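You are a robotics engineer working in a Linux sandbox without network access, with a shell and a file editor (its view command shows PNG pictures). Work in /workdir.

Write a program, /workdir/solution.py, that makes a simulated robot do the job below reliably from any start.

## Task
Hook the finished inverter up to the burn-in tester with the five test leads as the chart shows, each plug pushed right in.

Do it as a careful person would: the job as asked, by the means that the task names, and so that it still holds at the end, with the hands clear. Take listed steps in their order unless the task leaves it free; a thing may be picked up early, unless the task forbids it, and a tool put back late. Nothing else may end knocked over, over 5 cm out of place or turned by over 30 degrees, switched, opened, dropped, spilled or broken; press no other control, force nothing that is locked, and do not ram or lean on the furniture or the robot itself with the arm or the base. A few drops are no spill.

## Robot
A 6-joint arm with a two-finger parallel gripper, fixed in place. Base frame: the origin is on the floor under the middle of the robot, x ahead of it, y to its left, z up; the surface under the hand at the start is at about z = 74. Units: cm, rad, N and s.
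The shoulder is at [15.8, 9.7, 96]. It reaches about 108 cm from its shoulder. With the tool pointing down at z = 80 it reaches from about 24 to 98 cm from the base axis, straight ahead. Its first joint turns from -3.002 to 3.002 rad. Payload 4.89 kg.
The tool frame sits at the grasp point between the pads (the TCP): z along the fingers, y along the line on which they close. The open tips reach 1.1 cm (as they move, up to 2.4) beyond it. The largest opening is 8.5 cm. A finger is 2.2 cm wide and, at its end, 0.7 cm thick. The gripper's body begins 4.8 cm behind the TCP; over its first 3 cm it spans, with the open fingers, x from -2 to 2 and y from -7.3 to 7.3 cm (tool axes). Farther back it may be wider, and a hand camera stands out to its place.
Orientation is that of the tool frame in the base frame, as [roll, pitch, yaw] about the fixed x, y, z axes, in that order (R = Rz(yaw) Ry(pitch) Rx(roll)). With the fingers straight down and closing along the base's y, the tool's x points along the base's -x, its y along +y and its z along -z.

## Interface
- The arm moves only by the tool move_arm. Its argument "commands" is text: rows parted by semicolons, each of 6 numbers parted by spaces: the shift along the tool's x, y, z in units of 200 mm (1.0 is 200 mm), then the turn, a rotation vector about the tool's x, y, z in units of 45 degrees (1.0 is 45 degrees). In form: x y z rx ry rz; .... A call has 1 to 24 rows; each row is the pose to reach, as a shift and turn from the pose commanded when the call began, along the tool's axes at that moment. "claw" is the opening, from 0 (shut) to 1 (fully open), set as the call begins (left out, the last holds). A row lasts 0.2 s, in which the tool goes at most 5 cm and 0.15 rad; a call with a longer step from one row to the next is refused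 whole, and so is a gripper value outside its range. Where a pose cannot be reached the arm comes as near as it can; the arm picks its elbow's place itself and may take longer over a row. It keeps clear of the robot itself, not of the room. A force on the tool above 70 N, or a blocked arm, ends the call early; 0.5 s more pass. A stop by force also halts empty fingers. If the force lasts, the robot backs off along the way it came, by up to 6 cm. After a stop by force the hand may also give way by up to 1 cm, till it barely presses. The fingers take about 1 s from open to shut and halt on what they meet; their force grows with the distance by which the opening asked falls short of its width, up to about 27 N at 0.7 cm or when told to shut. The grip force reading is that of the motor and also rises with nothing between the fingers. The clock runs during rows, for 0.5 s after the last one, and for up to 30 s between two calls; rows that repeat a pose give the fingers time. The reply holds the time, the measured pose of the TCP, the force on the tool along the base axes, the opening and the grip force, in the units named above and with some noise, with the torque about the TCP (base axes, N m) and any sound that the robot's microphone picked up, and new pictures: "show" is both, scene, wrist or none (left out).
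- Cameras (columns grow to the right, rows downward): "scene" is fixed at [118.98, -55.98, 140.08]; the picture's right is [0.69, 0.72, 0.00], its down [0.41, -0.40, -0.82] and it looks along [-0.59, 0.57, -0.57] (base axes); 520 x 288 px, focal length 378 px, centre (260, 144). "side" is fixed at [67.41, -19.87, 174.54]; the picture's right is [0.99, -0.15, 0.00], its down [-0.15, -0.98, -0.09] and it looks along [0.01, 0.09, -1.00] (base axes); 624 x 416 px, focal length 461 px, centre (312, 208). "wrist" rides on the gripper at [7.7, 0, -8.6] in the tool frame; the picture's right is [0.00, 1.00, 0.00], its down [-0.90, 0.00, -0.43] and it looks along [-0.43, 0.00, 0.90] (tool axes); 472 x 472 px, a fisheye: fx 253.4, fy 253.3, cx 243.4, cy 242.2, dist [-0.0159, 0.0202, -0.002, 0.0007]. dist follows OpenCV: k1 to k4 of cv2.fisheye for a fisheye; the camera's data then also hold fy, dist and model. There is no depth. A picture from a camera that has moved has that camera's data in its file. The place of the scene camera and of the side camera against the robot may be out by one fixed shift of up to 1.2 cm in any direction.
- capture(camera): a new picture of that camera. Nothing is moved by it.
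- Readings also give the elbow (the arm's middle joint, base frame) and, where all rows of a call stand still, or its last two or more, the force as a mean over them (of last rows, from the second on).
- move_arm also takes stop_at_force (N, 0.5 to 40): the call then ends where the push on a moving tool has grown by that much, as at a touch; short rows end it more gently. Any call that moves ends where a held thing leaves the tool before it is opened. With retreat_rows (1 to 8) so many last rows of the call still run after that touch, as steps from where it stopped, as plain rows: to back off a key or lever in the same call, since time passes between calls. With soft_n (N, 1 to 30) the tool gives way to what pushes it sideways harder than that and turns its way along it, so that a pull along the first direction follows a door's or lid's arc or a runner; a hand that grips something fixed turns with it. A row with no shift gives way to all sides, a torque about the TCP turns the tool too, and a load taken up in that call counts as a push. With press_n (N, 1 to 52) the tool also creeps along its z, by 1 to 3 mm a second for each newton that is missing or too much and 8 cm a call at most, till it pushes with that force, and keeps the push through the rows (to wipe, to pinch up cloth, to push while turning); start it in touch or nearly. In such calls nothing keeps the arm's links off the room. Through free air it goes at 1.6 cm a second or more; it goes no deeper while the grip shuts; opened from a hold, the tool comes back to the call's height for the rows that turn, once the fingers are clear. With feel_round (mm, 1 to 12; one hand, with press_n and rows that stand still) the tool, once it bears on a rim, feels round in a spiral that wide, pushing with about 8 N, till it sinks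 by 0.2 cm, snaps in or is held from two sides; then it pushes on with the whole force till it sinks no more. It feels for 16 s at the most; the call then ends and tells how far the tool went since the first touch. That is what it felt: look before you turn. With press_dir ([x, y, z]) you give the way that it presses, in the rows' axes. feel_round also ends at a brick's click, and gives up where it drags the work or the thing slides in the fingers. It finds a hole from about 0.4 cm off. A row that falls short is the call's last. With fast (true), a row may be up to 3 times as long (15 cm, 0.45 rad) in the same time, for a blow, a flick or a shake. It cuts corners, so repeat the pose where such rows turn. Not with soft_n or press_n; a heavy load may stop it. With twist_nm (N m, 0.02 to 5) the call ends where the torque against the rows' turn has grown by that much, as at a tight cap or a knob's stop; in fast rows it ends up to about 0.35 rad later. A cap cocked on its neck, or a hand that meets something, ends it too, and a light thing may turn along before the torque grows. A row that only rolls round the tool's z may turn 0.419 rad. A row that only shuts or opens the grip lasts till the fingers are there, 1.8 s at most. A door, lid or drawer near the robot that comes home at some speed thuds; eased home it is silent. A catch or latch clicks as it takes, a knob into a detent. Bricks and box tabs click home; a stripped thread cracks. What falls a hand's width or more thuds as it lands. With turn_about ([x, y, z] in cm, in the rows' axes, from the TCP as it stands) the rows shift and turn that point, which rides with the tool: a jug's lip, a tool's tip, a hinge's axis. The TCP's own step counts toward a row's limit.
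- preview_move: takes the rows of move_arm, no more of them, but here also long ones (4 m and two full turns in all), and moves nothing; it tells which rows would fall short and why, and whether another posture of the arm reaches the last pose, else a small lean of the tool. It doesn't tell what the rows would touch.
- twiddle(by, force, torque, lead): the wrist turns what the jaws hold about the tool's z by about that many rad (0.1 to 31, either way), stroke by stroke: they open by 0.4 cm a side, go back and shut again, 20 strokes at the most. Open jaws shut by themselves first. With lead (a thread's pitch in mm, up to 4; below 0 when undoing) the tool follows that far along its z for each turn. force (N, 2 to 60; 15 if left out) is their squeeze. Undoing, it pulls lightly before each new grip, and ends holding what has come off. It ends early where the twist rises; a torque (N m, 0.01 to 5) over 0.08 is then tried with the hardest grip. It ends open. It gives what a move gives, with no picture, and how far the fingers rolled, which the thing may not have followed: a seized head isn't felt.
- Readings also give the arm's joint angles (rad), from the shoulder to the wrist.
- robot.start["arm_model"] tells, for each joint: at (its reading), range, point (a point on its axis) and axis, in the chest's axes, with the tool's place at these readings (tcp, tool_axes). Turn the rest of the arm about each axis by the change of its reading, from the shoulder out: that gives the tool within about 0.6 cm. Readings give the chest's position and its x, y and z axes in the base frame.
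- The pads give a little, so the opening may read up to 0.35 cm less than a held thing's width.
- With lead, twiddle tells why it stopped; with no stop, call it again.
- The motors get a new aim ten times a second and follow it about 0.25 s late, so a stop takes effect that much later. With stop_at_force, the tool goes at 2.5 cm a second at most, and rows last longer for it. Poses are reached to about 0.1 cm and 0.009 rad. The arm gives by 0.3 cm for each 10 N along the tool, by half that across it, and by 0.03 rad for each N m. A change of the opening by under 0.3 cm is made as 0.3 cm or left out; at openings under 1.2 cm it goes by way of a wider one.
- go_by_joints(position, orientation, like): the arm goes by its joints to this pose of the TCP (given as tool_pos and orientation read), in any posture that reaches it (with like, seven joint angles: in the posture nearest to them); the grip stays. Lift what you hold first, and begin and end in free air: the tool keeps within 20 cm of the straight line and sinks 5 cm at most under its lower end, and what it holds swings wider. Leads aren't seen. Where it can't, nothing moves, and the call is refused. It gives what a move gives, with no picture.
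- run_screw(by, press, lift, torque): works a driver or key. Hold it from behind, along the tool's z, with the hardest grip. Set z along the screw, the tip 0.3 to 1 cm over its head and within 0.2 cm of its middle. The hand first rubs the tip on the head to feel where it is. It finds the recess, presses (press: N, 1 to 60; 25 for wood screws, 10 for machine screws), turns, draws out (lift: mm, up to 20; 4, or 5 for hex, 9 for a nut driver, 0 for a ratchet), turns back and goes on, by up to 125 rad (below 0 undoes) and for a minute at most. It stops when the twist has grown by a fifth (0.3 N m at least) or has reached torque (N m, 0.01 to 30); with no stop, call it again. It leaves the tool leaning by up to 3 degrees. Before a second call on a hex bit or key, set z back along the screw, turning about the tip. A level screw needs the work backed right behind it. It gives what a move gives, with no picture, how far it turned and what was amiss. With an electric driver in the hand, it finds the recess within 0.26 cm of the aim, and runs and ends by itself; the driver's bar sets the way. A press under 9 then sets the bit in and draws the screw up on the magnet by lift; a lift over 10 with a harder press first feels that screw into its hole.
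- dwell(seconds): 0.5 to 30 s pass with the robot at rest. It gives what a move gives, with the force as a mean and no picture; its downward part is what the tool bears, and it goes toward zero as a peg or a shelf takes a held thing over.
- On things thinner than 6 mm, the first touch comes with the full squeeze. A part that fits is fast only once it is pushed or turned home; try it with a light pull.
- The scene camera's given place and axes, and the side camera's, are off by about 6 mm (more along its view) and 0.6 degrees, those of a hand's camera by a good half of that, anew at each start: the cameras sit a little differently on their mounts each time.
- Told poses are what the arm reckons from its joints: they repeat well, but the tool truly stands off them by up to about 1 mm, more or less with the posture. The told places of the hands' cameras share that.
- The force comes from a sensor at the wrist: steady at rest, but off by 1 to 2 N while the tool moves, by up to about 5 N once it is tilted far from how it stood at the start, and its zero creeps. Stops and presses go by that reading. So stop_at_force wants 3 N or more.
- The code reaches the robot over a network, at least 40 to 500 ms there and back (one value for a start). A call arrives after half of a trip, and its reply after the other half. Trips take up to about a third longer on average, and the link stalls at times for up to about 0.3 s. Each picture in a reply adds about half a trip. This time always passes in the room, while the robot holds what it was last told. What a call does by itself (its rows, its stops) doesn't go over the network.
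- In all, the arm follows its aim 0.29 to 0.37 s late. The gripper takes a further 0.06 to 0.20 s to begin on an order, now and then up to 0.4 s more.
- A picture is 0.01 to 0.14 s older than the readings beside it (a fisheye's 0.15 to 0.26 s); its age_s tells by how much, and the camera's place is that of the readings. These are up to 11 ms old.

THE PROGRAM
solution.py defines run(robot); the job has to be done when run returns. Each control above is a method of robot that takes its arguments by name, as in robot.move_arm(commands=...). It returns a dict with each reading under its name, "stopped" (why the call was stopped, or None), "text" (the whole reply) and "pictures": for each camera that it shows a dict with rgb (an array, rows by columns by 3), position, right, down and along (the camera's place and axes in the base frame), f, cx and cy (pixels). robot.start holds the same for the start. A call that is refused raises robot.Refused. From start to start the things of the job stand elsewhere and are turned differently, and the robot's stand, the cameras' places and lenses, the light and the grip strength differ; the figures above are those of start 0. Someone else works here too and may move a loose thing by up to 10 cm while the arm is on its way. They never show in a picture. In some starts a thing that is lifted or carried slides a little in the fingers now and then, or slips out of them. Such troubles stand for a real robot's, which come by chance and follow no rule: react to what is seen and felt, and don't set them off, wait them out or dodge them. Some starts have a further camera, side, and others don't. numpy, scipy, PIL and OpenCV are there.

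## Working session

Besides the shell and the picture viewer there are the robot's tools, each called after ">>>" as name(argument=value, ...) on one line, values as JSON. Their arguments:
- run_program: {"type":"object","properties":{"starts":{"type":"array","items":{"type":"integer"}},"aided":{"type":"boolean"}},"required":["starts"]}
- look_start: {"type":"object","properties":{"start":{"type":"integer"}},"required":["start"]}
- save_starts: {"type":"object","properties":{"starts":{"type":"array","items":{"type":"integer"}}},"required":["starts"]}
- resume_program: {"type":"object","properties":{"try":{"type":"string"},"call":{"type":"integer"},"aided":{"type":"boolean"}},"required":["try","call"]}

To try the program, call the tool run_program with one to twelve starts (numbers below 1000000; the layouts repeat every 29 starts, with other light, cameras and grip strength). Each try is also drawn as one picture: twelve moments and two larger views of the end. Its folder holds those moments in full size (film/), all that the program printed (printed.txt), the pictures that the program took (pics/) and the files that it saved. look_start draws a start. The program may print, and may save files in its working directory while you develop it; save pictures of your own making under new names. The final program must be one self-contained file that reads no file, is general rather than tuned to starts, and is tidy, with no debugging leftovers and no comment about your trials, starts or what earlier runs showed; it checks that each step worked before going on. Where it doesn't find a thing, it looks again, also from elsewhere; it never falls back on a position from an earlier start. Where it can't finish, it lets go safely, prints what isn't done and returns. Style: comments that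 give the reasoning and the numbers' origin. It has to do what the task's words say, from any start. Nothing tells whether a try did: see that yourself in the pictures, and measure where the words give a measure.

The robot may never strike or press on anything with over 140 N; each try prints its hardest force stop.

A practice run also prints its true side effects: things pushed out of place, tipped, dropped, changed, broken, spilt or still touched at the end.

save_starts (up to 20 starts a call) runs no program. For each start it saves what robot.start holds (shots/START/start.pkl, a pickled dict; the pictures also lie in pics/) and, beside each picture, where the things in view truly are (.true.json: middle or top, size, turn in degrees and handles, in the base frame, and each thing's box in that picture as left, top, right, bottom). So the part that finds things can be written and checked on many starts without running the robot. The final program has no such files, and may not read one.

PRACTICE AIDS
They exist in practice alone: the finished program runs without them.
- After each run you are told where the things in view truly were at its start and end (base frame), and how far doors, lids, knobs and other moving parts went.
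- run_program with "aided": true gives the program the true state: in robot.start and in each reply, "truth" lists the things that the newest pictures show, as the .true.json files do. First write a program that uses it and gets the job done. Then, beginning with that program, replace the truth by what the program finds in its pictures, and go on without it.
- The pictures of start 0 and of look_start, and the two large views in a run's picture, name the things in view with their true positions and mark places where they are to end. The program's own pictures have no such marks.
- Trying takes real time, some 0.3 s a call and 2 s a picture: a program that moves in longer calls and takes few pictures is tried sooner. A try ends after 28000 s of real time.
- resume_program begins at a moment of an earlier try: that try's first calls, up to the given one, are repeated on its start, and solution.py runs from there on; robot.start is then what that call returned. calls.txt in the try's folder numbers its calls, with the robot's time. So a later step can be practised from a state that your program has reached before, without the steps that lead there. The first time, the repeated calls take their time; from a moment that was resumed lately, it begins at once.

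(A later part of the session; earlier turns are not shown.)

```bash
cd /workdir && sed -n 420,860p solution.py
```

```text
    second, best = ([0.0, 0.0] + sorted(scores.values()))[-2:]
    return max(scores, key=scores.get) if best > max(0.86 if len(labels) > 2 else 0.6, second + 0.08) else None


# ---------------------------------------------------------------- plugs

def likeness(rgb, colour, hues):
    """A measure that is about 1 higher on a lead of that colour than beside it; NaN out of sight.

    Shade and gloss leave the hue alone, so it is compared with `hues`, taken from the socket rings
    in the same light. Black has no hue; it is just darker than all that is round it.
    """
    hue, saturation, value = hsv(rgb)
    if colour == "black":
        like = -2.0 * np.log(value + 8)
    else:
        like = np.exp(-0.5 * (wrap(hue - hues[colour]) / HUE_WINDOWS[colour]) ** 2) * ramp(saturation, 0.2, 0.4)
    return np.where(np.isfinite(rgb[..., 0]), like, np.nan).astype(np.float32)


def agreed(scores):
    """The mean over the views that show a place; if just one of several does, it counts half."""
    return np.nansum(scores, 0) / np.maximum(np.isfinite(scores).sum(0), min(len(scores), 2))


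def upright_score(view, tops, like, strict):
    """How clearly a plug stands under each of a grid of tops, up to 1, by a picture of its likeness.

    It has to stand out on both flanks and beyond its top; if `strict`, all round the far side
    of the top, which no strip of shadow does but its own cable may spoil in a single view.
    """
    side = unit(np.cross(tops - view.pose()[0], UP))
    beyond = np.cross(UP, side)

    def contrast(depth, way):
        inside, outside = (view.sample(tops - depth * UP + reach * way, like) for reach in (0.3, 1.0))
        return np.tanh(1.5 * (inside - outside))

    flanks = [np.mean([contrast(depth, way) for depth in (0.2, 1.0, 1.8)], 0) for way in (side, -side)]
    rim = [contrast(0.0, way) for way in (beyond, 0.71 * (beyond + side), 0.71 * (beyond - side))]
    return np.min(flanks + (rim if strict else [np.max(rim, 0)]), 0)


def spot_plugs(views, tops, colour, hues, least):
    """Those of a grid of tops under which the views agree on an upright plug, the clearest first."""
    scores = [upright_score(view, tops, likeness(view.rgb, colour, hues), len(views) > 1) for view in views]
    return [tops[at] for at in peaks(ndimage.gaussian_filter(agreed(scores), 0.7), least, 9)]


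def outline_strength(view, tops):
    """How well an upright plug's outline lies on the picture's edges, for each of a list of tops."""
    side = unit(np.cross(tops.mean(0) - view.pose()[0], UP))
    outline = [(0.0, way) for way in spokes(20)] + list(itertools.product(np.arange(0.3, 2.5, 0.3), (side, -side)))
    inside, outside = (view.sample(tops[:, None] + [way * (PLUG_R + gap) - depth * UP for depth, way in outline])
                       for gap in (-0.09, 0.09))
    # The root keeps a few strong edges from outweighing many faint ones.
    return np.sqrt(np.linalg.norm(inside - outside, axis=-1)).mean(1)


def fit_plug(views, top):
    """Refines the top of an upright plug to about 0.2 cm, coarse to fine."""
    views = [view for view in views if view.shows(top, 1.6)]
    for reach in (0.9, 0.15) if views else ():
        tops = grid(top, reach, reach, reach / 9).reshape(-1, 3)
        top = tops[np.nansum([outline_strength(view, tops) for view in views], 0).argmax()]
    return top


class Sighting:
    """Several views of one lead, for finding a plug that may lie anyhow."""

    def __init__(self, views, colour, hues):
        self.pictures = [(view, likeness(view.rgb, colour, hues)) for view in views]

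    def stands_in(self, socket):
        """Whether all views show the lead's colour where a plug's top would be; a bare ring fools only one."""
        top, panel = socket + (PLUG_BODY - 0.2) * UP + 0.3 * spokes(8), socket + 2.2 * spokes(16)
        contrasts = [np.median(view.sample(top[None], like)) - np.median(view.sample(panel[None], like))
                     for view, like in self.pictures if view.shows(top[0], 0.7) and view.shows(socket, 2.3)]
        return min(contrasts, default=0) > 0.4

    def thick_spots(self, points):
        """Those of a block of points where the lead is thicker than its cable but not as wide as a ring."""
        patches = []
        for view, like in self.pictures:
            scale = view.focal[0] / (view.pose()[0][2] - points[..., 2].mean())     # pixels a cm
            discs = [cv2.getStructuringElement(cv2.MORPH_ELLIPSE, (2 * round(r * scale) + 1,) * 2) for r in (0.35, 1.0)]
            narrow, wide = (cv2.morphologyEx(np.nan_to_num(like, nan=np.nanmin(like)), cv2.MORPH_OPEN, disc)
                            for disc in discs)
            patch = np.where(np.isfinite(like), np.tanh(1.5 * (narrow - wide)), np.nan)
            patches.append([view.sample(layer, patch) for layer in points])
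        return [points[at] for at in peaks(ndimage.gaussian_filter(agreed(patches), 1.0), 0.2, 7)]

    def body_score(self, middles, axes, blur):
        """How well each body's outline parts the lead's colour from the rest and lies on an edge."""
        scores = []
        for view, like in self.pictures:
            sight = unit(middles - view.pose()[0])
            side = unit(np.cross(sight, axes))
            ahead, bulge = np.cross(side, sight), np.cross(side, axes)
            bulge *= np.sign(np.sum(bulge * ahead, -1, keepdims=True))      # where an end's rim sticks out
            outline = [(at * axes + way * PLUG_R * side, way * side)
                       for way in (1, -1) for at in (-1.3, -0.45, 0.45, 1.3)]
            outline += [(way * (PLUG_BODY / 2 * axes + PLUG_R * (u * bulge + v * side)), way * (u * ahead + v * side))
                        for way in (1, -1) for u, v, _ in map(compass, (-60, -20, 20, 60))]
            offsets, outward = np.moveaxis(np.array(outline), 1, 0)
            # The hue bleeds over an outline, so it is compared farther out than the plain colours.
            inner, outer = (view.sample(middles + offsets + gap * outward, like) for gap in (-blur - 0.1, blur + 0.2))
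            near, far = (view.sample(middles + offsets + gap * outward) for gap in (-blur, blur))
            contrast = np.tanh(1.5 * (inner - outer))
            edge = np.sqrt(np.linalg.norm(near - far, axis=-1) / 100).clip(0, 1) * (contrast > -0.1)
            parts = ((contrast + edge) / 2).reshape(4, 4, -1).mean(1)       # two flanks, two ends
            scores.append(0.7 * parts.mean(0) + 0.3 * parts[:2].min(0))     # any edge makes one flank
        return agreed(scores)

    def with_cable(self, top, axis, body_score):
        """The pose of the plug with that top and axis, turned so that its sleeve shows best."""
        across = unit(np.cross(axis, [0.1, 0.2, 1.0]))      # with any vector that the axis is unlikely to be
        ways = spokes(48)[:, :2] @ [across, np.cross(axis, across)]
        sleeves = top + SLEEVE_AT * axis + np.linspace(0.95, 2.0, 4)[:, None, None] * ways
        scores = []
        for view, like in self.pictures:
            beside = 0.55 * unit(np.cross(top - view.pose()[0], ways))
            on, left, right = (view.sample(sleeves + way * beside, like) for way in (0, 1, -1))
            scores.append(np.tanh(1.5 * (on - np.maximum(left, right))).mean(0))
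        score = ndimage.gaussian_filter1d(agreed(scores), 1.0, mode="wrap")
        # A crossing of cables has no body and a shadow no sleeve, but a sleeve may lie on a ring.
        return Pose(top, axis, ways[score.argmax()], body_score ** 2 * (0.2 + 0.8 * score.max()))

    def fit(self, near):
        """The best pose near a place, by trying ever smaller changes of the dozen best so far."""
        random = np.random.default_rng(0)
        middles, axes = near[None], UP[None]
        for spread, swing, blur in ((0.7, 9.0, 0.25), (0.4, 0.4, 0.2), (0.3, 0.25, 0.15),
                                    (0.2, 0.15, 0.12), (0.1, 0.1, 0.08), (0.05, 0.05, 0.08)):
            parents = random.integers(len(middles), size=1500)
            middles = np.r_[middles, middles[parents] + random.normal(0, spread, (len(parents), 3))]
            axes = np.r_[axes, unit(axes[parents] + random.normal(0, swing, (len(parents), 3)))]
            scores = self.body_score(middles, axes, blur)
            best = np.argsort(-scores)[:12]
            middles, axes = middles[best], axes[best]
        # The sleeve is near the pin, which tells the two ends apart.
        return max((self.with_cable(middles[0] - PLUG_BODY / 2 * axis, axis, max(scores.max(), 0))
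                    for axis in (axes[0], -axes[0])), key=lambda pose: pose.score)


class Plug:
    """One end of a lead: where it stands in its rack and which socket the chart gives it."""

    def __init__(self, colour, rack, other_rack, box, index):
        self.colour, self.box, self.index = colour, box, index
        self.name = f"{colour} lead's plug for the {box.name}"
        self.rack = Pose(rack, -UP, unit(other_rack - rack), 1.0)       # the lead runs straight from rack to rack
        self.tries = 0
        self.misses = 0     # grips and presses in a row that came to nothing
        self.home = False

    @property
    def socket(self):
        return self.box.places[self.index]


# ---------------------------------------------------------------- arm

class Arm:
    """Moves the grip point to poses in the base frame and keeps the latest readings."""

    def __init__(self, robot):
        self.robot = robot
        self.aim = None
        self.held = None        # the pose of the plug that was last gripped, in the tool's axes
        self.snapped = False    # whether a plug was heard to snap home since this was last cleared
        self.note(robot.start)
        self.camera = self.axes.T @ (np.array(robot.start["pictures"]["wrist"]["position"]) - self.place)

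    def note(self, reply):
        self.reply = reply
        self.axes = Rotation.from_euler("xyz", reply["orientation"]).as_matrix()
        self.place = np.array(reply["tool_pos"]) + GRIP_AHEAD * self.axes[:, 2]
        self.gap = reply["finger_gap"]
        self.stopped = reply["stopped"]
        self.snapped |= "snap" in str(reply.get("heard"))
        # Rows count from the commanded pose. It is tracked here, but after a stop, a press or a
        # pose out of reach the robot goes on from where it stands.
        if (self.aim is None or self.stopped or distance(self.aim[0], self.place) > 0.2
                or Rotation.from_matrix(self.aim[1].T @ self.axes).magnitude() > 0.015):
            self.aim = self.place, self.axes

    def move(self, place=None, axes=None, rest=0, **options):
        """Goes in a straight line, then stands for `rest` rows; the options are those of move_arm."""
        start, frame = self.aim
        place = start if place is None else np.asarray(place, float)
        axes = frame if axes is None else axes
        shift = frame.T @ (place - start - GRIP_AHEAD * (axes[:, 2] - frame[:, 2]))
        twist = Rotation.from_matrix(frame.T @ axes).as_rotvec()
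        count = max(1, math.ceil(max(np.linalg.norm(shift) / ROW_SHIFT, np.linalg.norm(twist) / ROW_TURN)))
        if count + rest > 24:
            self.move((start + place) / 2, frame @ Rotation.from_rotvec(twist / 2).as_matrix())
            if not self.stopped:
                self.move(place, axes, rest, **options)
            return
        last = np.r_[shift / 20, twist / (np.pi / 4)]
        rows = [last * min(row / count, 1) for row in range(1, count + rest + 1)]
        self.aim = place, axes
        self.note(self.robot.move_arm(commands=";".join(" ".join(f"{value:.5f}" for value in row) for row in rows),
                                      **options))

    def travel(self, place=None, axes=None, **options):
        """A move through free air, which nothing should stop."""
        if axes is not None:
            middle = (self.aim[0] + place) / 2
            now, then = (wrist_roll(middle, heading(-frame[:, 0])) for frame in (self.aim[1], axes))
            if abs(then - now) > 150:       # the short way round might lead past the last joint's stop
                halfway = hand_axes(heading(-axes[:, 0]) - (then - now) / 2)
                self.travel(middle, within_reach(middle, halfway), **options)
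        self.move(place, axes, **options)
        if axes is not None and "out of reach" in self.reply["text"]:       # nearer the base there is room to turn
            inward = -8 * compass(heading(place))
            self.move(self.place + inward)
            self.move(place + inward, axes)
            self.move(place, axes, **options)
        if self.stopped:
            raise Setback(f"the arm was stopped on its way: {self.stopped}")

    def rise_to(self, z, **options):
        self.travel([*self.aim[0][:2], max(z, self.aim[0][2])], **options)

    def press_down(self, newtons, rows, shift=0.0, **options):
        down = [float(part) for part in self.aim[1].T @ -UP]
        self.move(self.aim[0] + shift, rest=rows, press_n=newtons, press_dir=down, **options)

    def press_home(self, forces):
        """Presses with rising forces until a snap is heard; one big step would end in a blow as the plug gives.

        The arm bends under load and would shove the plug sideways, which jams the pin, so the hand yields.
        """
        for newtons in forces:
            if not self.snapped:
                self.press_down(newtons, 9, soft_n=1)
        if self.snapped:        # the snap comes up to 0.2 cm before the plug bottoms
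            self.press_down(LIGHT_PUSH, 9)

    def touch(self, place):
        """Goes toward a place until something is felt over the sensor's 2 N of error; gives the height reached."""
        self.move(place, stop_at_force=4)
        return self.place[2]

    def tap(self, place):
        """Hops over to a place, high enough to lift a pin out of a hole's mouth, and gives where it touches down."""
        self.travel(place + 1.0 * UP)
        self.touch(place - 0.9 * UP)
        return self.place

    def lower_to(self, place):
        """Lowers the open hand; it ends 0.1 cm short of any touch, as shutting moves the tips on."""
        self.touch(place - 0.1 * UP)
        self.travel(self.place + 0.1 * UP)

    def shut_on(self, pose):
        self.move(claw=0)
        self.held = pose.seen_from(self.place, self.axes)

    def holds_something(self):
        return 0.15 < self.gap < 2.5 and self.reply["gripper_force"] > 5

    def holds_plug(self):
        return abs(self.gap - 2 * PLUG_R) < 0.35    # the give of the pads


# ---------------------------------------------------------------- the job

class HookUp:
    def __init__(self, robot):
        self.robot = robot
        self.arm = Arm(robot)
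        self.mount = np.zeros(6)
        self.centre = np.array([65.0, 0.0, BENCH_Z + BOX_HEIGHT])   # middle of the arm's reach, till sockets are seen
        self.along = self.back = None       # along the row of sockets, away from the robot; toward the chart
        self.hues = {}
        self.boxes = []
        self.leads = {}                     # colour: (plug for the inverter, plug for the tester)

    @property
    def panel_z(self):
        return self.centre[2]

    @property
    def frame(self):
        return np.array([self.along, self.back, UP])

    @property
    def chart_axes(self):
        """Right, up and outward on the chart, which leans back by some 30 degrees behind the boxes."""
        right = np.cross(self.back, UP)
        return np.array([right, self.back, UP]) @ turn(right, 60).T

    @property
    def over_chart(self):
        return self.panel_z - BOX_HEIGHT + CHART_HEIGHT + 5

    def look(self, place=None, axes=None, **options):
        """A wrist view from that pose; the extra row lets the arm settle, as the picture lags."""
        self.arm.travel(place, axes, rest=1, show="wrist", **options)
        return View(self.arm.reply["pictures"]["wrist"], self.mount).without_gripper()

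    def look_at(self, target, yaw, span, lean=None, toward=None):
        """A view from `span` away with the target well clear of the fingers.

        Unless told otherwise the hand leans away from the robot for far targets and toward it
        for near ones, which keeps all of them in reach.
        """
        if lean is None:
            lean, toward = np.clip(np.hypot(*target[:2]) - 65, -15, 25), heading(target)
        axes = hand_axes(yaw, lean, toward)
        return self.look(target - span * axes[:, 2] - axes @ self.arm.camera, axes)

    def bench_heading(self, degrees):
        """A heading counted from the row of sockets: 90 is toward the chart."""
        return heading(compass(degrees)[:2] @ [self.along, self.back])

    # ------------------------------------------------------------ survey

    def find_sockets(self):
        """Finds the middle of the sockets, the way their row runs and which side is the front."""
        aims = []
        for camera in ("scene", "side"):
            if camera in self.robot.start["pictures"]:
                picture = self.robot.capture(camera=camera)["pictures"][camera]
                rings = find_rings(View(picture, np.zeros(6)), self.centre, 50, 0.7)
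                if len(rings) >= 5:
                    aims.append(np.mean([ring.place for ring in rings], 0))
                    break
        aims += [np.r_[65 * compass(way)[:2], self.panel_z] for way in (0, 30, -30)]
        self.arm.rise_to(self.over_chart, claw=CLAW)
        for aim in aims:
            for _ in range(2):      # a glimpse of some sockets tells where to look next
                view = self.look_at(aim, -90, 38, lean=0)
                places = np.array([ring.place for ring in find_rings(view, aim, 45, 0.85)])
                if len(places) >= 2 * len(COLOURS):
                    return self.take_bearings(view, places)
                if len(places) < 3:
                    break
                aim = places.mean(0)
        raise Setback("the sockets were not found")

    def take_bearings(self, view, places):
        def in_line(pair):
            return np.sum(np.abs(np.cross(places - pair[0], unit(pair[1] - pair[0]))[:, 2]) < 0.6), distance(*pair)

        def print_on(side):
            return np.nanmedian([view.sample(grid(place + LABEL_OFFSET * side, 0.6, 0.6, 0.1)).mean(-1).std()
                                 for place in places])

        a, b = max(itertools.combinations(places, 2), key=in_line)
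        self.centre = places.mean(0)
        self.along = unit(b - a) * math.copysign(1, (b - a) @ self.centre)
        self.back = min((way * np.cross(UP, self.along) for way in (1, -1)), key=print_on)

    def survey(self, shift):
        """Looks the bench over and works out which plug goes where; `shift` varies the viewpoints."""
        self.find_sockets()
        origin = self.centre + shift @ self.frame

        def view_of(u, v, yaw, span):
            return self.look_at(origin + [u, v, 0] @ self.frame, self.bench_heading(yaw), span)

        chart = origin + CHART_AT @ self.frame      # reading it forgives 7 cm of error
        text_axes = np.array([np.cross(self.back, UP), self.back, UP])
        views = [self.look_at(origin, self.bench_heading(-90), 38, lean=0)]
        chart_view = self.look_at(chart, self.bench_heading(-90), 28, lean=35, toward=heading(self.back))
        # Each box's print and each rack from close by and from two sides, then all from behind.
        views += [view_of(11, -3, -90, 22), view_of(-16, -6, -75, 23), view_of(-17, -9, 0, 24),
                  view_of(14, -10, 0, 25), view_of(16, -9, 60, 26)]
        self.arm.rise_to(self.over_chart)
        views.append(self.look_at(origin - 4 * self.back, self.bench_heading(90), 38, lean=0))

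        rings = calibrate(views, self.centre)
        self.mount = chart_view.mount = views[0].mount
        self.centre = np.mean([ring.place for ring in rings], 0)
        self.hues = {colour: hsv(np.median([ring.rgb for ring in rings if ring.colour == colour] or [UP], 0))[0]
                     for colour in HUES}
        entries = read_chart(chart_view, chart, self.chart_axes)
        wiring = {}
        for colour, names in entries.items():
            labels = {k: [line for view in views
                          for line in lettering(view, ring.place - LABEL_OFFSET * self.back, 2.1, 0.85, text_axes)]
                      for k, ring in enumerate(rings) if ring.colour == colour}
            ends = [named_socket(name, labels) for name in names]
            if None not in ends and ends[0] != ends[1]:
                wiring[colour] = ends
        if not wiring:
            raise Setback("the chart could not be read")
        self.pair_up(rings, wiring, self.find_racked_plugs(views))

    def find_racked_plugs(self, views):
        """For each colour the tops of its two plugs, one on either side in front of the boxes."""
        racked, taken = {}, []
        for colour in COLOURS:      # black comes last, as the shaded side of any plug is dark too
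            ends = []
            for side in (-1, 1):
                middle = self.centre + [18 * side, -17, RACKED_TOP - BOX_HEIGHT] @ self.frame
                tops = grid(middle, 16, 12, 0.25, self.frame)
                spots = spot_plugs(views, tops, colour, self.hues, 0.5 if colour == "black" else 0.2)
                free = [top for top in spots if all(distance(top, other) > 1.5 for other in taken)]
                ends += [fit_plug(views, top) for top in free[:1]]
            taken += ends
            if len(ends) == 2:
                racked[colour] = ends
        return racked

    def pair_up(self, rings, wiring, racked):
        """Sorts the sockets into the two boxes and gives each plug the socket on its own side."""
        def box_of(ring):
            return min((distance(ring.place, rings[ends[side]].place), side)
                       for ends in wiring.values() for side in (0, 1))[1]

        members = [[k for k, ring in enumerate(rings) if box_of(ring) == side] for side in (0, 1)]
        colours = wiring.keys() & racked.keys()
        if len(colours) < len(self.leads):
            raise Setback("it showed less than the one before")
        self.boxes = [Box(name, [rings[k] for k in ks]) for name, ks in zip(("inverter", "tester"), members)]
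        self.leads = {}
        for colour in colours:
            tops = sorted(racked[colour], key=lambda top: distance(top, self.boxes[0].places.mean(0)))
            self.leads[colour] = [Plug(colour, tops[side], tops[1 - side], self.boxes[side],
                                       members[side].index(wiring[colour][side])) for side in (0, 1)]

    # ------------------------------------------------------------ an upright plug

    @property
    def clear_z(self):
        """Height at which a pin passes over the plugs that are in."""
        return self.panel_z + PLUG_BODY + 1.3

    @property
    def carry_z(self):
        return self.clear_z + PLUG_PIN + PLUG_BODY - GRIP_DEPTH

    def partner(self, plug):
        return next(end for end in self.leads[plug.colour] if end is not plug)
```

```bash
cd /workdir && sed -n 860,1294p solution.py
```

```text
    def front_row(self, box):
        row = box.places[box.places @ self.back < np.min(box.places @ self.back) + 2]
        return row[np.argsort(row @ self.along)]

    def cable_heading(self, plug):
        """The way the cable should leave the socket: to the front, where it covers no other socket.

        It slants toward the lead's other end, and by more where it must pass a socket in front.
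        """
        slant = 55 if (plug.socket - self.front_row(plug.box)[0]) @ self.back > 4 else 22
        return self.bench_heading(-90 + math.copysign(slant, (self.partner(plug).socket - plug.socket) @ self.along))

    def grip_axes(self, pose):
        """Tool axes with a finger on either side of an upright plug's cable."""
        yaw = heading(pose.cable * math.copysign(1, pose.cable @ self.along))
        # Pointing straight down the arm reaches 98 cm at most, so farther out the hand leans outward.
        return hand_axes(np.clip(yaw, *heading(self.along) + np.array([-45, 45])),
                         20 if np.hypot(*pose.top[:2]) > 80 else 0)

    def sight_in_rack(self, plug):
        """The plug's pose after a last look from close by."""
        axes, top = self.grip_axes(plug.rack), plug.rack.top
        self.arm.rise_to(self.carry_z)
        view = self.look([*(top - 2 * axes[:, 0])[:2], self.carry_z], axes, claw=CLAW)
        if not spot_plugs([view], grid(top, 1.5, 1.5, 0.25), plug.colour, self.hues, 0.25):
            raise Setback("it is not in its rack")
        seen = fit_plug([view], top)
        # If it has not moved, two sightings are better than one.
        return plug.rack._replace(top=(seen + top) / 2 if distance(seen, top) < 0.5 else seen)

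    def draw_out(self, plug, pose):
        """Grips an upright plug and lifts it out of its hole."""
        axes, top = self.grip_axes(pose), pose.top
        self.arm.travel([*top[:2], max(top[2] + 3, self.panel_z + 3)], axes, claw=CLAW)
        self.arm.lower_to(top - GRIP_DEPTH * UP)
        if self.arm.place[2] > top[2] + 0.2:    # a finger on the cable's sleeve still leaves enough to grip
            raise Setback("the fingers met something on their way down to it")
        self.arm.shut_on(pose._replace(axis=-UP, score=1.0))     # its hole holds it upright
        if not self.arm.holds_plug():
            raise Setback(f"the fingers shut to {self.arm.gap} cm, not on the plug")
        # Once the pin is out it rises toward the other end, which keeps the lead slack, and away
        # from the bench's edge, as far as 9 cm short of the sockets.
        self.arm.travel(self.arm.aim[0] + (PLUG_PIN + 0.6) * UP)
        ahead = top + 5 * plug.rack.cable + max((self.centre - top) @ self.back - 9, 0) * self.back
        self.arm.travel([*ahead[:2], self.carry_z])

    def upright_grip(self, plug):
        """How to hold the gripped plug upright, with its cable as near to its heading as the arm allows.

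        The hand faces away from the robot. If it has to lean back, it comes from the front or from
        the far side, since any other way would bring the arm's wrist down onto the boxes.
        """
        held, obstacles = self.arm.held, self.obstacles()
        tip = held.tip * [1, 0, 1]      # the pads centre the plug

        def cost(axes):     # in degrees that the cable is off
            place = plug.socket - 1.4 * UP - axes @ tip
            return (abs(wrap(heading(axes @ held.cable) - self.cable_heading(plug)))
                    + 50 * overreach(place, axes) + 10 * crowding(obstacles, place, axes))

        yaws = range(-70, 71, 5) if held.lean > -10 else range(-115, 1, 5)
        axes = min((hand_axes(self.bench_heading(yaw), held.lean) for yaw in yaws), key=cost)
        return Grip(axes, axes @ tip)

    def hover(self, plug, grip):
        """Brings the pin over its socket, wherever the box stands by now."""
        guard = {"stop_at_force": MOST_PULL} if plug.tries > 1 else {}
        for _ in range(4):
            expected = plug.socket
            view = self.look(np.r_[expected[:2], self.clear_z] - grip.tip, grip.axes, **guard)
            if not self.arm.holds_plug():
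                raise Setback("it slipped out of the fingers")
            if self.arm.held.lean <= -10:       # the fingers hide the rings; the search has just seen them
                return
            seen = plug.box.follow(view)
            if (plug.index in seen or len(seen) >= 3) and distance(plug.socket, expected) < 1.0:
                return
            if len(seen) < 3:       # from higher up the whole box shows
                plug.box.follow(self.look(self.arm.aim[0] + 6 * UP))
        raise Setback("its socket was not found")

    def push_in(self, plug, forces):
        """Feels the pin into the socket, presses with rising forces until it snaps home, and lets go."""
        if not (self.arm.holds_plug() and self.can_go_in(self.arm.held)):
            raise Setback("it is held awkwardly and is first laid on its box")
        grip = self.upright_grip(plug)
        self.hover(plug, grip)
        self.arm.snapped = False
        depth = self.find_hole(plug.socket - grip.tip)
        if depth > PLUG_PIN + 0.6 or not self.arm.holds_plug():
            raise Setback("it gave way in the fingers")
        stands = depth > 0.9 or self.rock_in(plug, grip, min(1.1 - depth, 0.45))
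        self.arm.press_home(forces)     # this also rights a plug that still slants a little
        if not (stands or self.arm.snapped):
            raise Setback("the pin jams in the hole")
        plug.home = self.arm.snapped
        self.arm.move(claw=CLAW)
        self.arm.rise_to(self.carry_z)

    def find_hole(self, mouth):
        """How deep the pin gets under a light push; with the grip point at `mouth` it should be level with the panel.

        The spiral searches 0.4 cm round. It would drag a plug that has slid in the fingers further askew.
        """
        proud = max(self.arm.touch(mouth - 0.8 * UP) - mouth[2], 0)
        if proud > 1.8:     # 0.8 cm of its body are then left between the pads
            raise Setback("it has slid too far in the fingers")
        mouth = mouth + proud * UP
        if proud < 0.15:
            self.arm.press_down(LIGHT_PUSH, 9, feel_round=4)
            if self.arm.stopped and self.arm.place[2] < mouth[2] - 0.25:
                return mouth[2] - self.arm.place[2]
        return self.tap_along(mouth)

    def tap_along(self, mouth):
        """Searches along the line on which a pin swings between the pads; gives the pin's depth.

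        The hole takes a pin from 0.15 cm off, so taps 0.2 cm apart do not skip it. Each pushes the
        plug back by up to 0.05 cm, so a tap is compared with the one before it only.
        """
        line = unit(np.cross(self.arm.axes[:, 1], UP))
        before = self.arm.tap(mouth)
        for offset in sorted(np.arange(-8, 9) * 0.2, key=abs)[1:]:
            here = self.arm.tap(np.r_[(mouth + offset * line)[:2], before[2]])
            if abs(here[2] - before[2]) > 0.3:
                if before[2] < here[2]:
                    self.arm.tap(np.r_[before[:2], here[2]])
                self.arm.press_down(LIGHT_PUSH, 7)
                return max(here[2], before[2]) - self.arm.place[2]
            before = here
        raise Setback("the pin did not find the hole")

    def rock_in(self, plug, grip, needed):
        """Tilts the hand about the pin until a plug that has turned between the pads sinks on by `needed`.

        A pin enters 0.5 cm at any slant, but under a light push it sinks to 1.3 cm only within 4 degrees.
        Gives whether it did; if not, the hand ends at the tilt where the pin got deepest.
        """
        pin = plug.socket - 0.5 * UP
        lever = self.arm.axes.T @ (pin - self.arm.place)
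        tried = [(0.0, grip.axes)]

        def sinks_at(axes):
            caught = pin - axes @ lever
            self.arm.travel(self.arm.place + 2.5 * UP, rest=2)
            self.arm.travel(caught + 2.0 * UP, axes, rest=1)
            touch = self.arm.touch(caught - 1.0 * UP)
            self.arm.press_down(LIGHT_PUSH, 7)
            gain = caught[2] - self.arm.place[2]
            tried.append((gain, axes))
            return self.arm.snapped or gain > needed or touch - self.arm.place[2] > 0.45

        # The likeliest tilt is the one it has if it turned about the grip point; [::-2] is the tool's z and x.
        likely = heading((grip.axes.T @ grip.tip)[::-2]) - heading(lever[::-2])
        tilted = [grip.axes @ turn([0, 1, 0], tilt) for tilt in likely + np.array([0, -7, 7, -14, 14])
                  if self.arm.held.lean - tilt >= -MOST_LEAN - 7]
        return (self.arm.snapped
                or any(sinks_at(axes) for axes in tilted if overreach(pin - axes @ lever, axes) <= 1)
                or sinks_at(max(tried, key=itemgetter(0))[1]))

    def press_on_top(self, plug, aside=np.zeros(3)):
        """Pushes a plug that stands proud right in with the shut fingertips, where it cannot slide.

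        A slanting one would jam, so its top, `aside` of the socket, is first drawn upright.
        """
        axes = within_reach(plug.socket, hand_axes(self.bench_heading(0)))
        seated = plug.socket + PLUG_BODY * UP - FINGERTIP * axes[:, 2]
        self.arm.snapped = False
        self.arm.travel([*(seated + aside)[:2], self.carry_z], axes, claw=0, rest=4)
        self.arm.touch(seated + aside - 0.6 * UP)
        if self.arm.stopped and distance(self.arm.place[:2], (seated + aside)[:2]) < 1.0:     # and not thrown aside
            if aside.any():
                self.arm.press_down(8, 3)
                self.arm.press_down(8, 3, shift=-aside)
            self.arm.press_home([20, 30, 40, 48])       # the firmest push fit takes 45 N
            # One that was home already makes no sound; one that has yet to snap stands 0.5 cm proud.
            plug.home = self.arm.snapped or -0.4 < self.arm.place[2] - seated[2] < 0.2
        self.arm.rise_to(self.carry_z)
        if not plug.home:
            plug.misses += 1
            raise Setback("it does not sit in its socket")

    # ------------------------------------------------------------ a stray plug

    def views_round(self, place, offsets, span):
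        """Views of places on the panels' level, at offsets from `place` along the row and toward the chart."""
        self.arm.rise_to(self.carry_z, claw=CLAW)
        return [self.look_at(np.r_[place[:2], self.panel_z] + u * self.along + v * self.back,
                             self.bench_heading(-75), span) for u, v in offsets]

    def scan(self, shift=0):
        """Six views that show each part of the bench at least twice."""
        offsets = np.array([(-17, -13), (-17, 0), (0, 0), (0, -13), (18, -13), (18, 0)])
        views = self.views_round(self.centre, offsets + shift, 26)
        for box in self.boxes:
            box.follow(min(views, key=lambda view: distance(view.pose()[0], box.places.mean(0))))
        return views

    def close_up(self, plug, place):
        """Views from four sides, slanting enough to show how the plug tilts."""
        return Sighting(self.views_round(place, [(-10, -2), (0, -7), (9, -2), (0, 6)], 18), plug.colour, self.hues)

    def standing_tops(self, colours=COLOURS):
        """The tops of the plugs that are in, and of those that still wait in their racks."""
        return [plug.socket + PLUG_BODY * UP if plug.home else plug.rack.top
                for colour in colours for plug in self.leads.get(colour, ()) if plug.home or not plug.tries]

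    def search(self, plug):
        """The pose of a plug that is not where it should be."""
        def possible(pose):     # not another plug, not a dot on the chart, not sunk in a box as a ring seems to be
            on_ring = any(distance(pose.middle[:2], place[:2]) < 2.2 for box in self.boxes for place in box.places)
            body = np.linspace(pose.top, pose.top + PLUG_BODY * pose.axis, 5)
            return (all(distance(point[:2], top[:2]) > 1.05 for point in body for top in lookalikes)
                    and (pose.middle - self.centre) @ self.back < 9.5
                    and not (on_ring and pose.middle[2] < self.panel_z + 0.3))

        lookalikes = self.standing_tops(COLOURS if plug.colour == "black" else [plug.colour])
        sighting = Sighting(self.scan(plug.tries % 3 - 1), plug.colour, self.hues)
        block = np.array([grid(self.centre - 11 * self.back + z * UP, 38, 21, 0.4, self.frame)
                          for z in np.arange(-BOX_HEIGHT - 0.8, PLUG_BODY, 0.4)])
        guesses = [guess for guess in map(sighting.fit, sighting.thick_spots(block)[:30]) if possible(guess)]
        best = None
        for _ in range(10):     # from close by a guess looks up to twice as clear as from afar
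            guess = max(guesses, key=lambda pose: pose.score, default=None)
            if guess is None or 2 * guess.score < (best.score if best else SURE / 4):
                break
            guesses = [other_guess for other_guess in guesses if distance(other_guess.middle, guess.middle) > 2.5]
            pose = self.close_up(plug, guess.middle).fit(guess.middle)
            if possible(pose) and pose.score > (best.score if best else SURE / 2):
                best = pose
        if best is None:
            raise Setback("it was not found")
        # The dip is seen to some 8 degrees. A plug comes to rest flat, or at 15 on its rim and the tip of its pin.
        dip = -math.degrees(math.asin(best.axis[2]))
        if -13 < dip < 24:
            axis = unit(compass(heading(best.axis)) - (dip > 8) * math.tan(math.radians(15)) * UP)
            return best._replace(top=best.middle - PLUG_BODY / 2 * axis, axis=axis)
        return best

    def obstacles(self):
        """Points on the chart and on the tops of the boxes, of the racks and of the plugs that stand in them."""
        def slab(places, *margins):
            local = np.array(places) @ self.frame.T
            low, high = local.min(0), local.max(0)
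            return grid((low + high) / 2 @ self.frame, *(high - low)[:2] / 2 + margins, 0.3, self.frame)

        parts = [grid(self.centre + CHART_AT @ self.frame, 25, 20, 1.0, self.chart_axes)]
        # Both boxes are 14 cm deep, with their front rows 4 cm from the edge.
        parts += [slab(self.front_row(box) + 3 * self.back, 3.2, 7.0) for box in self.boxes]
        parts += [slab([plug.rack.top - PLUG_BODY * UP for plug in side], 1.75) for side in zip(*self.leads.values())]
        parts += [slab([top], PLUG_R) for top in self.standing_tops()]
        return np.concatenate([part.reshape(-1, 3) for part in parts])

    def ways_to_grip(self, pose):
        """The ways to take a stray plug: by its body, its pin and its cable, the best first.

        Best is one with room for the hand, then one where both fingers reach equally far down,
        then one from which the plug can be held upright.
        """
        sleeve = pose.top + SLEEVE_AT * pose.axis
        # A finger that so much as grazes the sleeve skews the plug or hooks it, so the sleeve gets a margin.
        points = np.r_[self.obstacles(), np.linspace(pose.top, pose.tip, 12),
                       sleeve + np.linspace(1.0, 2.4, 6)[:, None] * pose.cable + 0.8 * UP - 0.3 * pose.axis]
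        # An upright plug may be leaning on the front of a box, so for it the fingers close along the row.
        toward_pin = heading(pose.axis + 0.25 * pose.axis[2] * self.back)

        def way(spot, yaw, lean, on_body):
            axes = within_reach(spot, hand_axes(allowed_yaw(spot, yaw), lean))
            # The fingertips' lowest corner goes down to the plug's bed, or the pads would barely reach its axis.
            place = spot - FINGERTIP * axes[:, 2] + (FINGER_HALF * abs(axes[2, 0]) - PLUG_R) * UP
            fit = on_body and self.can_go_in(pose.seen_from(place, axes))
            return Way((crowding(points, place, axes), abs(axes[2, 1]) > 0.2, not fit,
                        abs(wrist_roll(spot, yaw)) > 100), place, axes)

        spots = [(pose.top + depth * pose.axis, toward_pin, depth < SLEEVE_AT) for depth in (1.3, 0.9, 4.4)]
        spots += [(sleeve + out * pose.cable, heading(pose.cable), False) for out in (2.1, 3.2)]
        spots += [(pose.middle, self.bench_heading(yaw), False) for yaw in (0, 90)]     # square to the boxes
        return sorted((min((way(spot, yaw + about, lean, on_body) for lean in (0, 13, 26, -20) for about in (0, 180)),
                           key=itemgetter(0)) for spot, yaw, on_body in spots), key=itemgetter(0))

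    @staticmethod
    def can_go_in(held):
        """Whether the plug's pose in the hand is known and lets the hand, camera and all, clear the panel."""
        return held.score >= SURE and -MOST_LEAN <= held.lean <= 25

    def pick_up(self, plug, pose):
        """Lifts a stray plug; each way that fails is followed by the next best."""
        ways = self.ways_to_grip(pose)
        for _ in ways:
            _, place, axes = ways[plug.misses % len(ways)]
            above = [*place[:2], self.carry_z]
            plug.misses += 1
            self.arm.travel(above, axes, claw=CLAW)
            self.arm.lower_to(place - 0.3 * UP)
            got_down = self.arm.place[2] < place[2] + 0.7
            if got_down:
                self.arm.shut_on(pose)
            self.arm.move(above, stop_at_force=MOST_PULL)
            if self.arm.stopped:
                self.let_go()
                raise Setback("what the fingers took was held fast or slipped away")
            if self.arm.holds_something():
                plug.misses = 0
                return
            if got_down:        # the fingers may have moved it, so it takes a new look
                break
        raise Setback("the fingers could not get hold of it")

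    def free_spot(self, plug):
        """A place on the bare strip behind the front rows: between two sockets, near the plug's own."""
        spots = [(a + b) / 2 + 4.7 * self.back for row in map(self.front_row, self.boxes) for a, b in zip(row, row[1:])
                 if min(distance((a + b) / 2, end) for end in row[[0, -1]]) > 2.4]      # else it may roll off
        partner = self.partner(plug)
        anchor = partner.socket if partner.home else partner.rack.top
        # It takes 4.5 cm for a plug and a finger, or to tell the plug from a ring of its colour.
        shunned = self.standing_tops() + [place for box in self.boxes for place, colour in zip(box.places, box.colours)
                                          if colour == plug.colour]
        return min(spots, key=lambda spot: (distance(spot, anchor) > distance(plug.rack.top, partner.rack.top),
                                            any(distance(spot[:2], place[:2]) < 4.5 for place in shunned),
                                            3 * distance(spot, plug.socket) + distance(spot, partner.socket)))

    def lay_aside(self, plug):
        """Carries the plug over a free spot and turns it so that it will lie well for the next grip.

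        It may turn by 30 degrees as it settles. One that is held upright is tilted to the side where it is to fall.
        """
        held, spot = self.arm.held, self.free_spot(plug)
        wanted = self.cable_heading(plug) + 20 * (plug.tries % 3 - 1)       # a little different each time

        def lying(toward, side):
            axis = compass(toward)
            return Pose(spot + PLUG_R * UP - PLUG_BODY / 2 * axis, axis, side * np.cross(UP, axis), 1.0)

        def landing(axes):      # the pin's heading, to 10 degrees, and the side that the cable is on
            return round(heading(axes @ held.axis), -1), np.sign(np.cross(axes @ held.axis, axes @ held.cable)[2])

        @functools.lru_cache(maxsize=None)
        def awkward(toward, side):
            return any(self.ways_to_grip(lying(toward, side))[0].drawbacks[:3])

        def cost(axes):     # in degrees that the cable is off; with each try a good grip counts for more
            toward, side = landing(axes)
            risks = sum(awkward(wrap(toward + turned), side) for turned in range(-30, 31, 10))
            return abs(wrap(heading(lying(toward, side).cable) - wanted)) + 15 * (plug.tries + 1) * risks

        yaws = [yaw for yaw in range(-180, 180, 20) if abs(wrist_roll(spot, yaw)) < 150]
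        axes = min((within_reach(spot, hand_axes(yaw, tilt, yaw + 90))
                    for yaw in yaws for tilt in ((-25, 25) if abs(held.lean) < 35 else (0,))), key=cost)
        self.arm.rise_to(self.carry_z)
        over_spot = [*(lying(*landing(axes)).tip - axes @ held.tip)[:2], self.carry_z]
        self.arm.travel(over_spot, axes, stop_at_force=MOST_PULL)

    def let_go(self):
        """Opens the hand safely: what it holds is first set down."""
        if self.arm.holds_something():
            self.arm.touch([*self.arm.place[:2], self.panel_z - BOX_HEIGHT])
        self.arm.move(claw=CLAW)
        self.arm.move([*self.arm.place[:2], max(self.arm.place[2], self.carry_z)])

    # ------------------------------------------------------------ all of it

    def connect(self, plug):
        """One try at getting a plug home, from wherever it is."""
        pose = self.sight_in_rack(plug) if plug.tries == 1 else self.search(plug)
        upright = pose.axis[2] < -0.92
        aside = (pose.middle - plug.socket) * [1, 1, 0]
        if upright and np.linalg.norm(aside) < 1.0 and plug.misses < 3:
            self.press_on_top(plug, 1.6 * aside)        # the top is 1.6 times as high over the panel as the middle
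        elif upright and distance(pose.top, plug.rack.top) < 1.5 and plug.tries % 3:
            self.draw_out(plug, pose)
            self.push_in(plug, [22, 30, 40])
        else:
            self.pick_up(plug, pose)
            self.push_in(plug, [])      # held from the side, it would turn under a firm push
        if not plug.home:
            self.press_on_top(plug)

    def connect_lead(self, ends):
        """While one end goes in the other is still racked, so the order with more slack is taken.

        The ends take turns after three tries: putting one in also draws a stray one to a new place.
        """
        order = min(ends, ends[::-1], key=lambda pair: distance(pair[0].socket, pair[1].rack.top))
        for plug in order * 3:
            for _ in range(3):
                if plug.home or plug.tries >= MOST_TRIES:
                    break
                plug.tries += 1
                try:
                    self.connect(plug)
                except (Setback, self.robot.Refused) as setback:
                    print(f"The {plug.name}: {setback}.")
                    if self.arm.holds_something():
                        with contextlib.suppress(Setback):      # else it is set down where the hand is
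                            self.lay_aside(plug)
                    self.let_go()

    def check(self):
        """Looks whether the plugs that went in still stand in their sockets; true if all ten do."""
        views = self.scan()
        for colour, ends in self.leads.items():
            for plug in ends:
                plug.home = plug.home and Sighting(views, colour, self.hues).stands_in(plug.socket)
        return all(plug.home for ends in self.leads.values() for plug in ends)

    def work(self):
        for shift in ([0, 0, 0], [2, -2, 2], [-2, 1, -2], [0, -3, 0]):
            try:
                self.survey(np.array(shift))
            except Setback as setback:
                print(f"Survey: {setback}.")
            if len(self.leads) == len(COLOURS):
                break
        for _ in range(3 if self.leads else 0):
            # The lead nearest the boxes goes first, so that none is drawn across a racked one.
            for ends in sorted(self.leads.values(), key=lambda pair: -pair[0].rack.top @ self.back):
                self.connect_lead(ends)
            if self.check():
                break

    def report(self):
        undone = [f"{colour} lead" for colour in COLOURS if colour not in self.leads]
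        undone += [plug.name for ends in self.leads.values() for plug in ends if not plug.home]
        print("Not done: " + ", ".join(undone) + "." if undone else "All five leads are plugged in.")


def run(robot):
    job = HookUp(robot)
    try:
        job.work()
    except (Setback, robot.Refused) as setback:
        print(f"Stopped: {setback}.")
        job.let_go()
    job.report()
```

```bash
cd /workdir && sed -n 84,135p runs/053_start463/calls.txt | cut -c1-220
```

```text
84 187.4 s move_arm
85 189.3 s move_arm
86 191.2 s move_arm
87 193.1 s move_arm
88 196.4 s move_arm
89 199.1 s move_arm
90 200.3 s move_arm
91 201.8 s move_arm
92 203.1 s move_arm
93 204.6 s move_arm
94 209.0 s move_arm
95 212.5 s move_arm
96 216.0 s move_arm
97 219.0 s move_arm
98 221.9 s move_arm
99 223.9 s move_arm
100 225.2 s move_arm
101 226.4 s move_arm
102 229.5 s move_arm
103 231.0 s move_arm
104 233.7 s move_arm
105 234.8 s move_arm
106 236.6 s move_arm
107 237.7 s move_arm
108 239.3 s move_arm
109 242.2 s move_arm
110 245.6 s move_arm
111 249.3 s move_arm
112 252.3 s move_arm
113 255.2 s move_arm
114 257.2 s move_arm
115 258.5 s move_arm
116 259.7 s move_arm
117 262.6 s move_arm
118 264.2 s move_arm
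119 266.9 s move_arm
120 268.0 s move_arm
121 269.8 s move_arm
122 271.0 s move_arm
123 272.6 s move_arm
124 274.7 s move_arm
125 278.1 s move_arm
126 282.9 s move_arm
127 285.8 s move_arm
128 288.8 s move_arm
129 290.6 s move_arm
130 291.9 s move_arm
131 293.1 s move_arm
132 296.0 s move_arm
133 297.5 s move_arm
134 300.2 s move_arm
135 301.4 s move_arm
```

```bash
cd /workdir/dev && cat p411.py; cat m.py; P=../runs/053_start463/pics; python m.py ../view/a.png 3 1.2 "None" $P/003_wrist.png $P/009_wrist.png $P/010_wrist.png $P/088_wrist.png $P/096_wrist.png $P/101_wrist.png; ls $P | grep png | tr '\n' ' '
```

```text
import json,glob,cv2,numpy as np
from main import *
import main
np.set_printoptions(precision=2,suppress=True,linewidth=200)
def pic(p):
    d=json.load(open(p)); d['rgb']=cv2.imread(p[:-4]+'png')[:,:,::-1].copy(); return d
def job(folder='keep411',scene='../runs/037_start411/pics/000_scene.json'):
    P={int(p.split('/')[-1][:3]):p for p in sorted(glob.glob(folder+'/*wrist.json'))}
    st=dict(orientation=[3.14,0,3.14],tool_pos=[0,0,0],finger_gap=0,stopped=None,pictures=dict(wrist=pic(P[0]),scene=pic(scene)))
    class R:
        start=st
        def capture(self,camera): return st
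    j=HookUp(R()); j.at=0
    def look(*a,**k):
        j.at=min(n for n in P if n>j.at); return View(pic(P[j.at]),j.mount).without_gripper()
    j.look=look; j.arm.rise_to=lambda *a,**k: None
    j.survey(np.zeros(3)); return j
def ps(p): return '%s tilt %d pin %d cable %d sc %.2f'%(p.middle,np.degrees(np.arccos(-p.axis[2])),heading(p.axis),heading(p.cable),p.score)
if __name__=='__main__':
    j=job(); print(j.centre,j.at,j.mount)
    for c in('green','blue','brown'):
        for p in j.leads[c]: p.home=True;p.tries=1
    b=j.leads['black'][1]; b.tries=2; print(b.socket)
    cu=j.close_up
    def close(plug,place):
        s=cu(plug,place); print('  close',j.at,place,ps(s.fit(place))); return s
    j.close_up=close
    for a in (151,289,333,369,389,415):
        j.at=a; print(a,ps(j.search(b)),b.socket)
import sys,cv2,numpy as np,glob,os
def mont(ims,cols,out):
    H=max(i.shape[0] for i in ims);W=max(i.shape[1] for i in ims)
    rows=(len(ims)+cols-1)//cols
    M=np.zeros((H*rows,W*cols,3),np.uint8)
    for k,i in enumerate(ims): M[k//cols*H:k//cols*H+i.shape[0],k%cols*W:k%cols*W+i.shape[1]]=i
    cv2.imwrite(out,M)
if __name__=='__main__':
    out=sys.argv[1]; cols=int(sys.argv[2]); sc=float(sys.argv[3]); crop=eval(sys.argv[4])
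    ims=[]
    for f in sys.argv[5:]:
        im=cv2.imread(f)
        if crop: im=im[crop[1]:crop[3],crop[0]:crop[2]]
        im=cv2.resize(im,None,fx=sc,fy=sc,interpolation=cv2.INTER_CUBIC if sc>=1 else cv2.INTER_AREA)
        cv2.putText(im,os.path.basename(f)[:-4],(3,14),0,0.45,(0,255,255),1); ims.append(im)
    mont(ims,cols,out)
000_scene.png 000_side.png 000_wrist.png 001_scene.png 003_wrist.png 005_wrist.png 006_wrist.png 007_wrist.png 009_wrist.png 010_wrist.png 012_wrist.png 013_wrist.png 016_wrist.png 019_wrist.png 028_wrist.png 039_wrist.png 048_wrist.png 059_wrist.png 068_wrist.png 079_wrist.png 088_wrist.png 096_wrist.png 101_wrist.png 102_wrist.png 104_wrist.png 105_wrist.png 106_wrist.png 107_wrist.png 110_wrist.png 111_wrist.png 112_wrist.png 113_wrist.png 121_wrist.png 131_wrist.png 139_wrist.png 148_wrist.png 156_wrist.png 166_wrist.png 173_wrist.png 183_wrist.png 190_wrist.png 201_wrist.png 208_wrist.png 216_wrist.png 217_wrist.png 218_wrist.png 219_wrist.png 220_wrist.png 222_wrist.png 224_wrist.png 225_wrist.png 226_wrist.png 227_wrist.png 228_wrist.png 229_wrist.png 231_wrist.png 232_wrist.png 234_wrist.png 235_wrist.png 248_wrist.png 249_wrist.png 250_wrist.png 251_wrist.png 252_wrist.png 253_wrist.png 255_wrist.png 256_wrist.png 257_wrist.png 258_wrist.png 271_wrist.png 272_wrist.png 274_wrist.png 275_wrist.png 276_wrist.png 277_wrist.png 279_wrist.png 280_wrist.png 281_wrist.png 282_wrist.png 295_wrist.png 296_wrist.png 297_wrist.png 298_wrist.png 299_wrist.png 300_wrist.png 302_wrist.png 303_wrist.png 305_wrist.png 306_wrist.png 317_wrist.png 319_wrist.png 320_wrist.png 321_wrist.png 322_wrist.png 323_wrist.png 325_wrist.png 326_wrist.png 327_wrist.png 328_wrist.png 330_wrist.png 331_wrist.png 332_wrist.png 333_wrist.png 338_wrist.png 339_wrist.png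 340_wrist.png 341_wrist.png 342_wrist.png 343_wrist.png 345_wrist.png 346_wrist.png 347_wrist.png 348_wrist.png 350_wrist.png 351_wrist.png 352_wrist.png 353_wrist.png 358_wrist.png 359_wrist.png 360_wrist.png 361_wrist.png 362_wrist.png 363_wrist.png 365_wrist.png 366_wrist.png 367_wrist.png 368_wrist.png 381_wrist.png 382_wrist.png 383_wrist.png 384_wrist.png 385_wrist.png 386_wrist.png 388_wrist.png 389_wrist.png 390_wrist.png 391_wrist.png 393_wrist.png 394_wrist.png 396_wrist.png 397_wrist.png 401_wrist.png 402_wrist.png 403_wrist.png 404_wrist.png 405_wrist.png 406_wrist.png 408_wrist.png 409_wrist.png 410_wrist.png 411_wrist.png 412_wrist.png 413_wrist.png 415_wrist.png 417_wrist.png 418_wrist.png 419_wrist.png 430_wrist.png 431_wrist.png 432_wrist.png 433_wrist.png 435_wrist.png 436_wrist.png 
```

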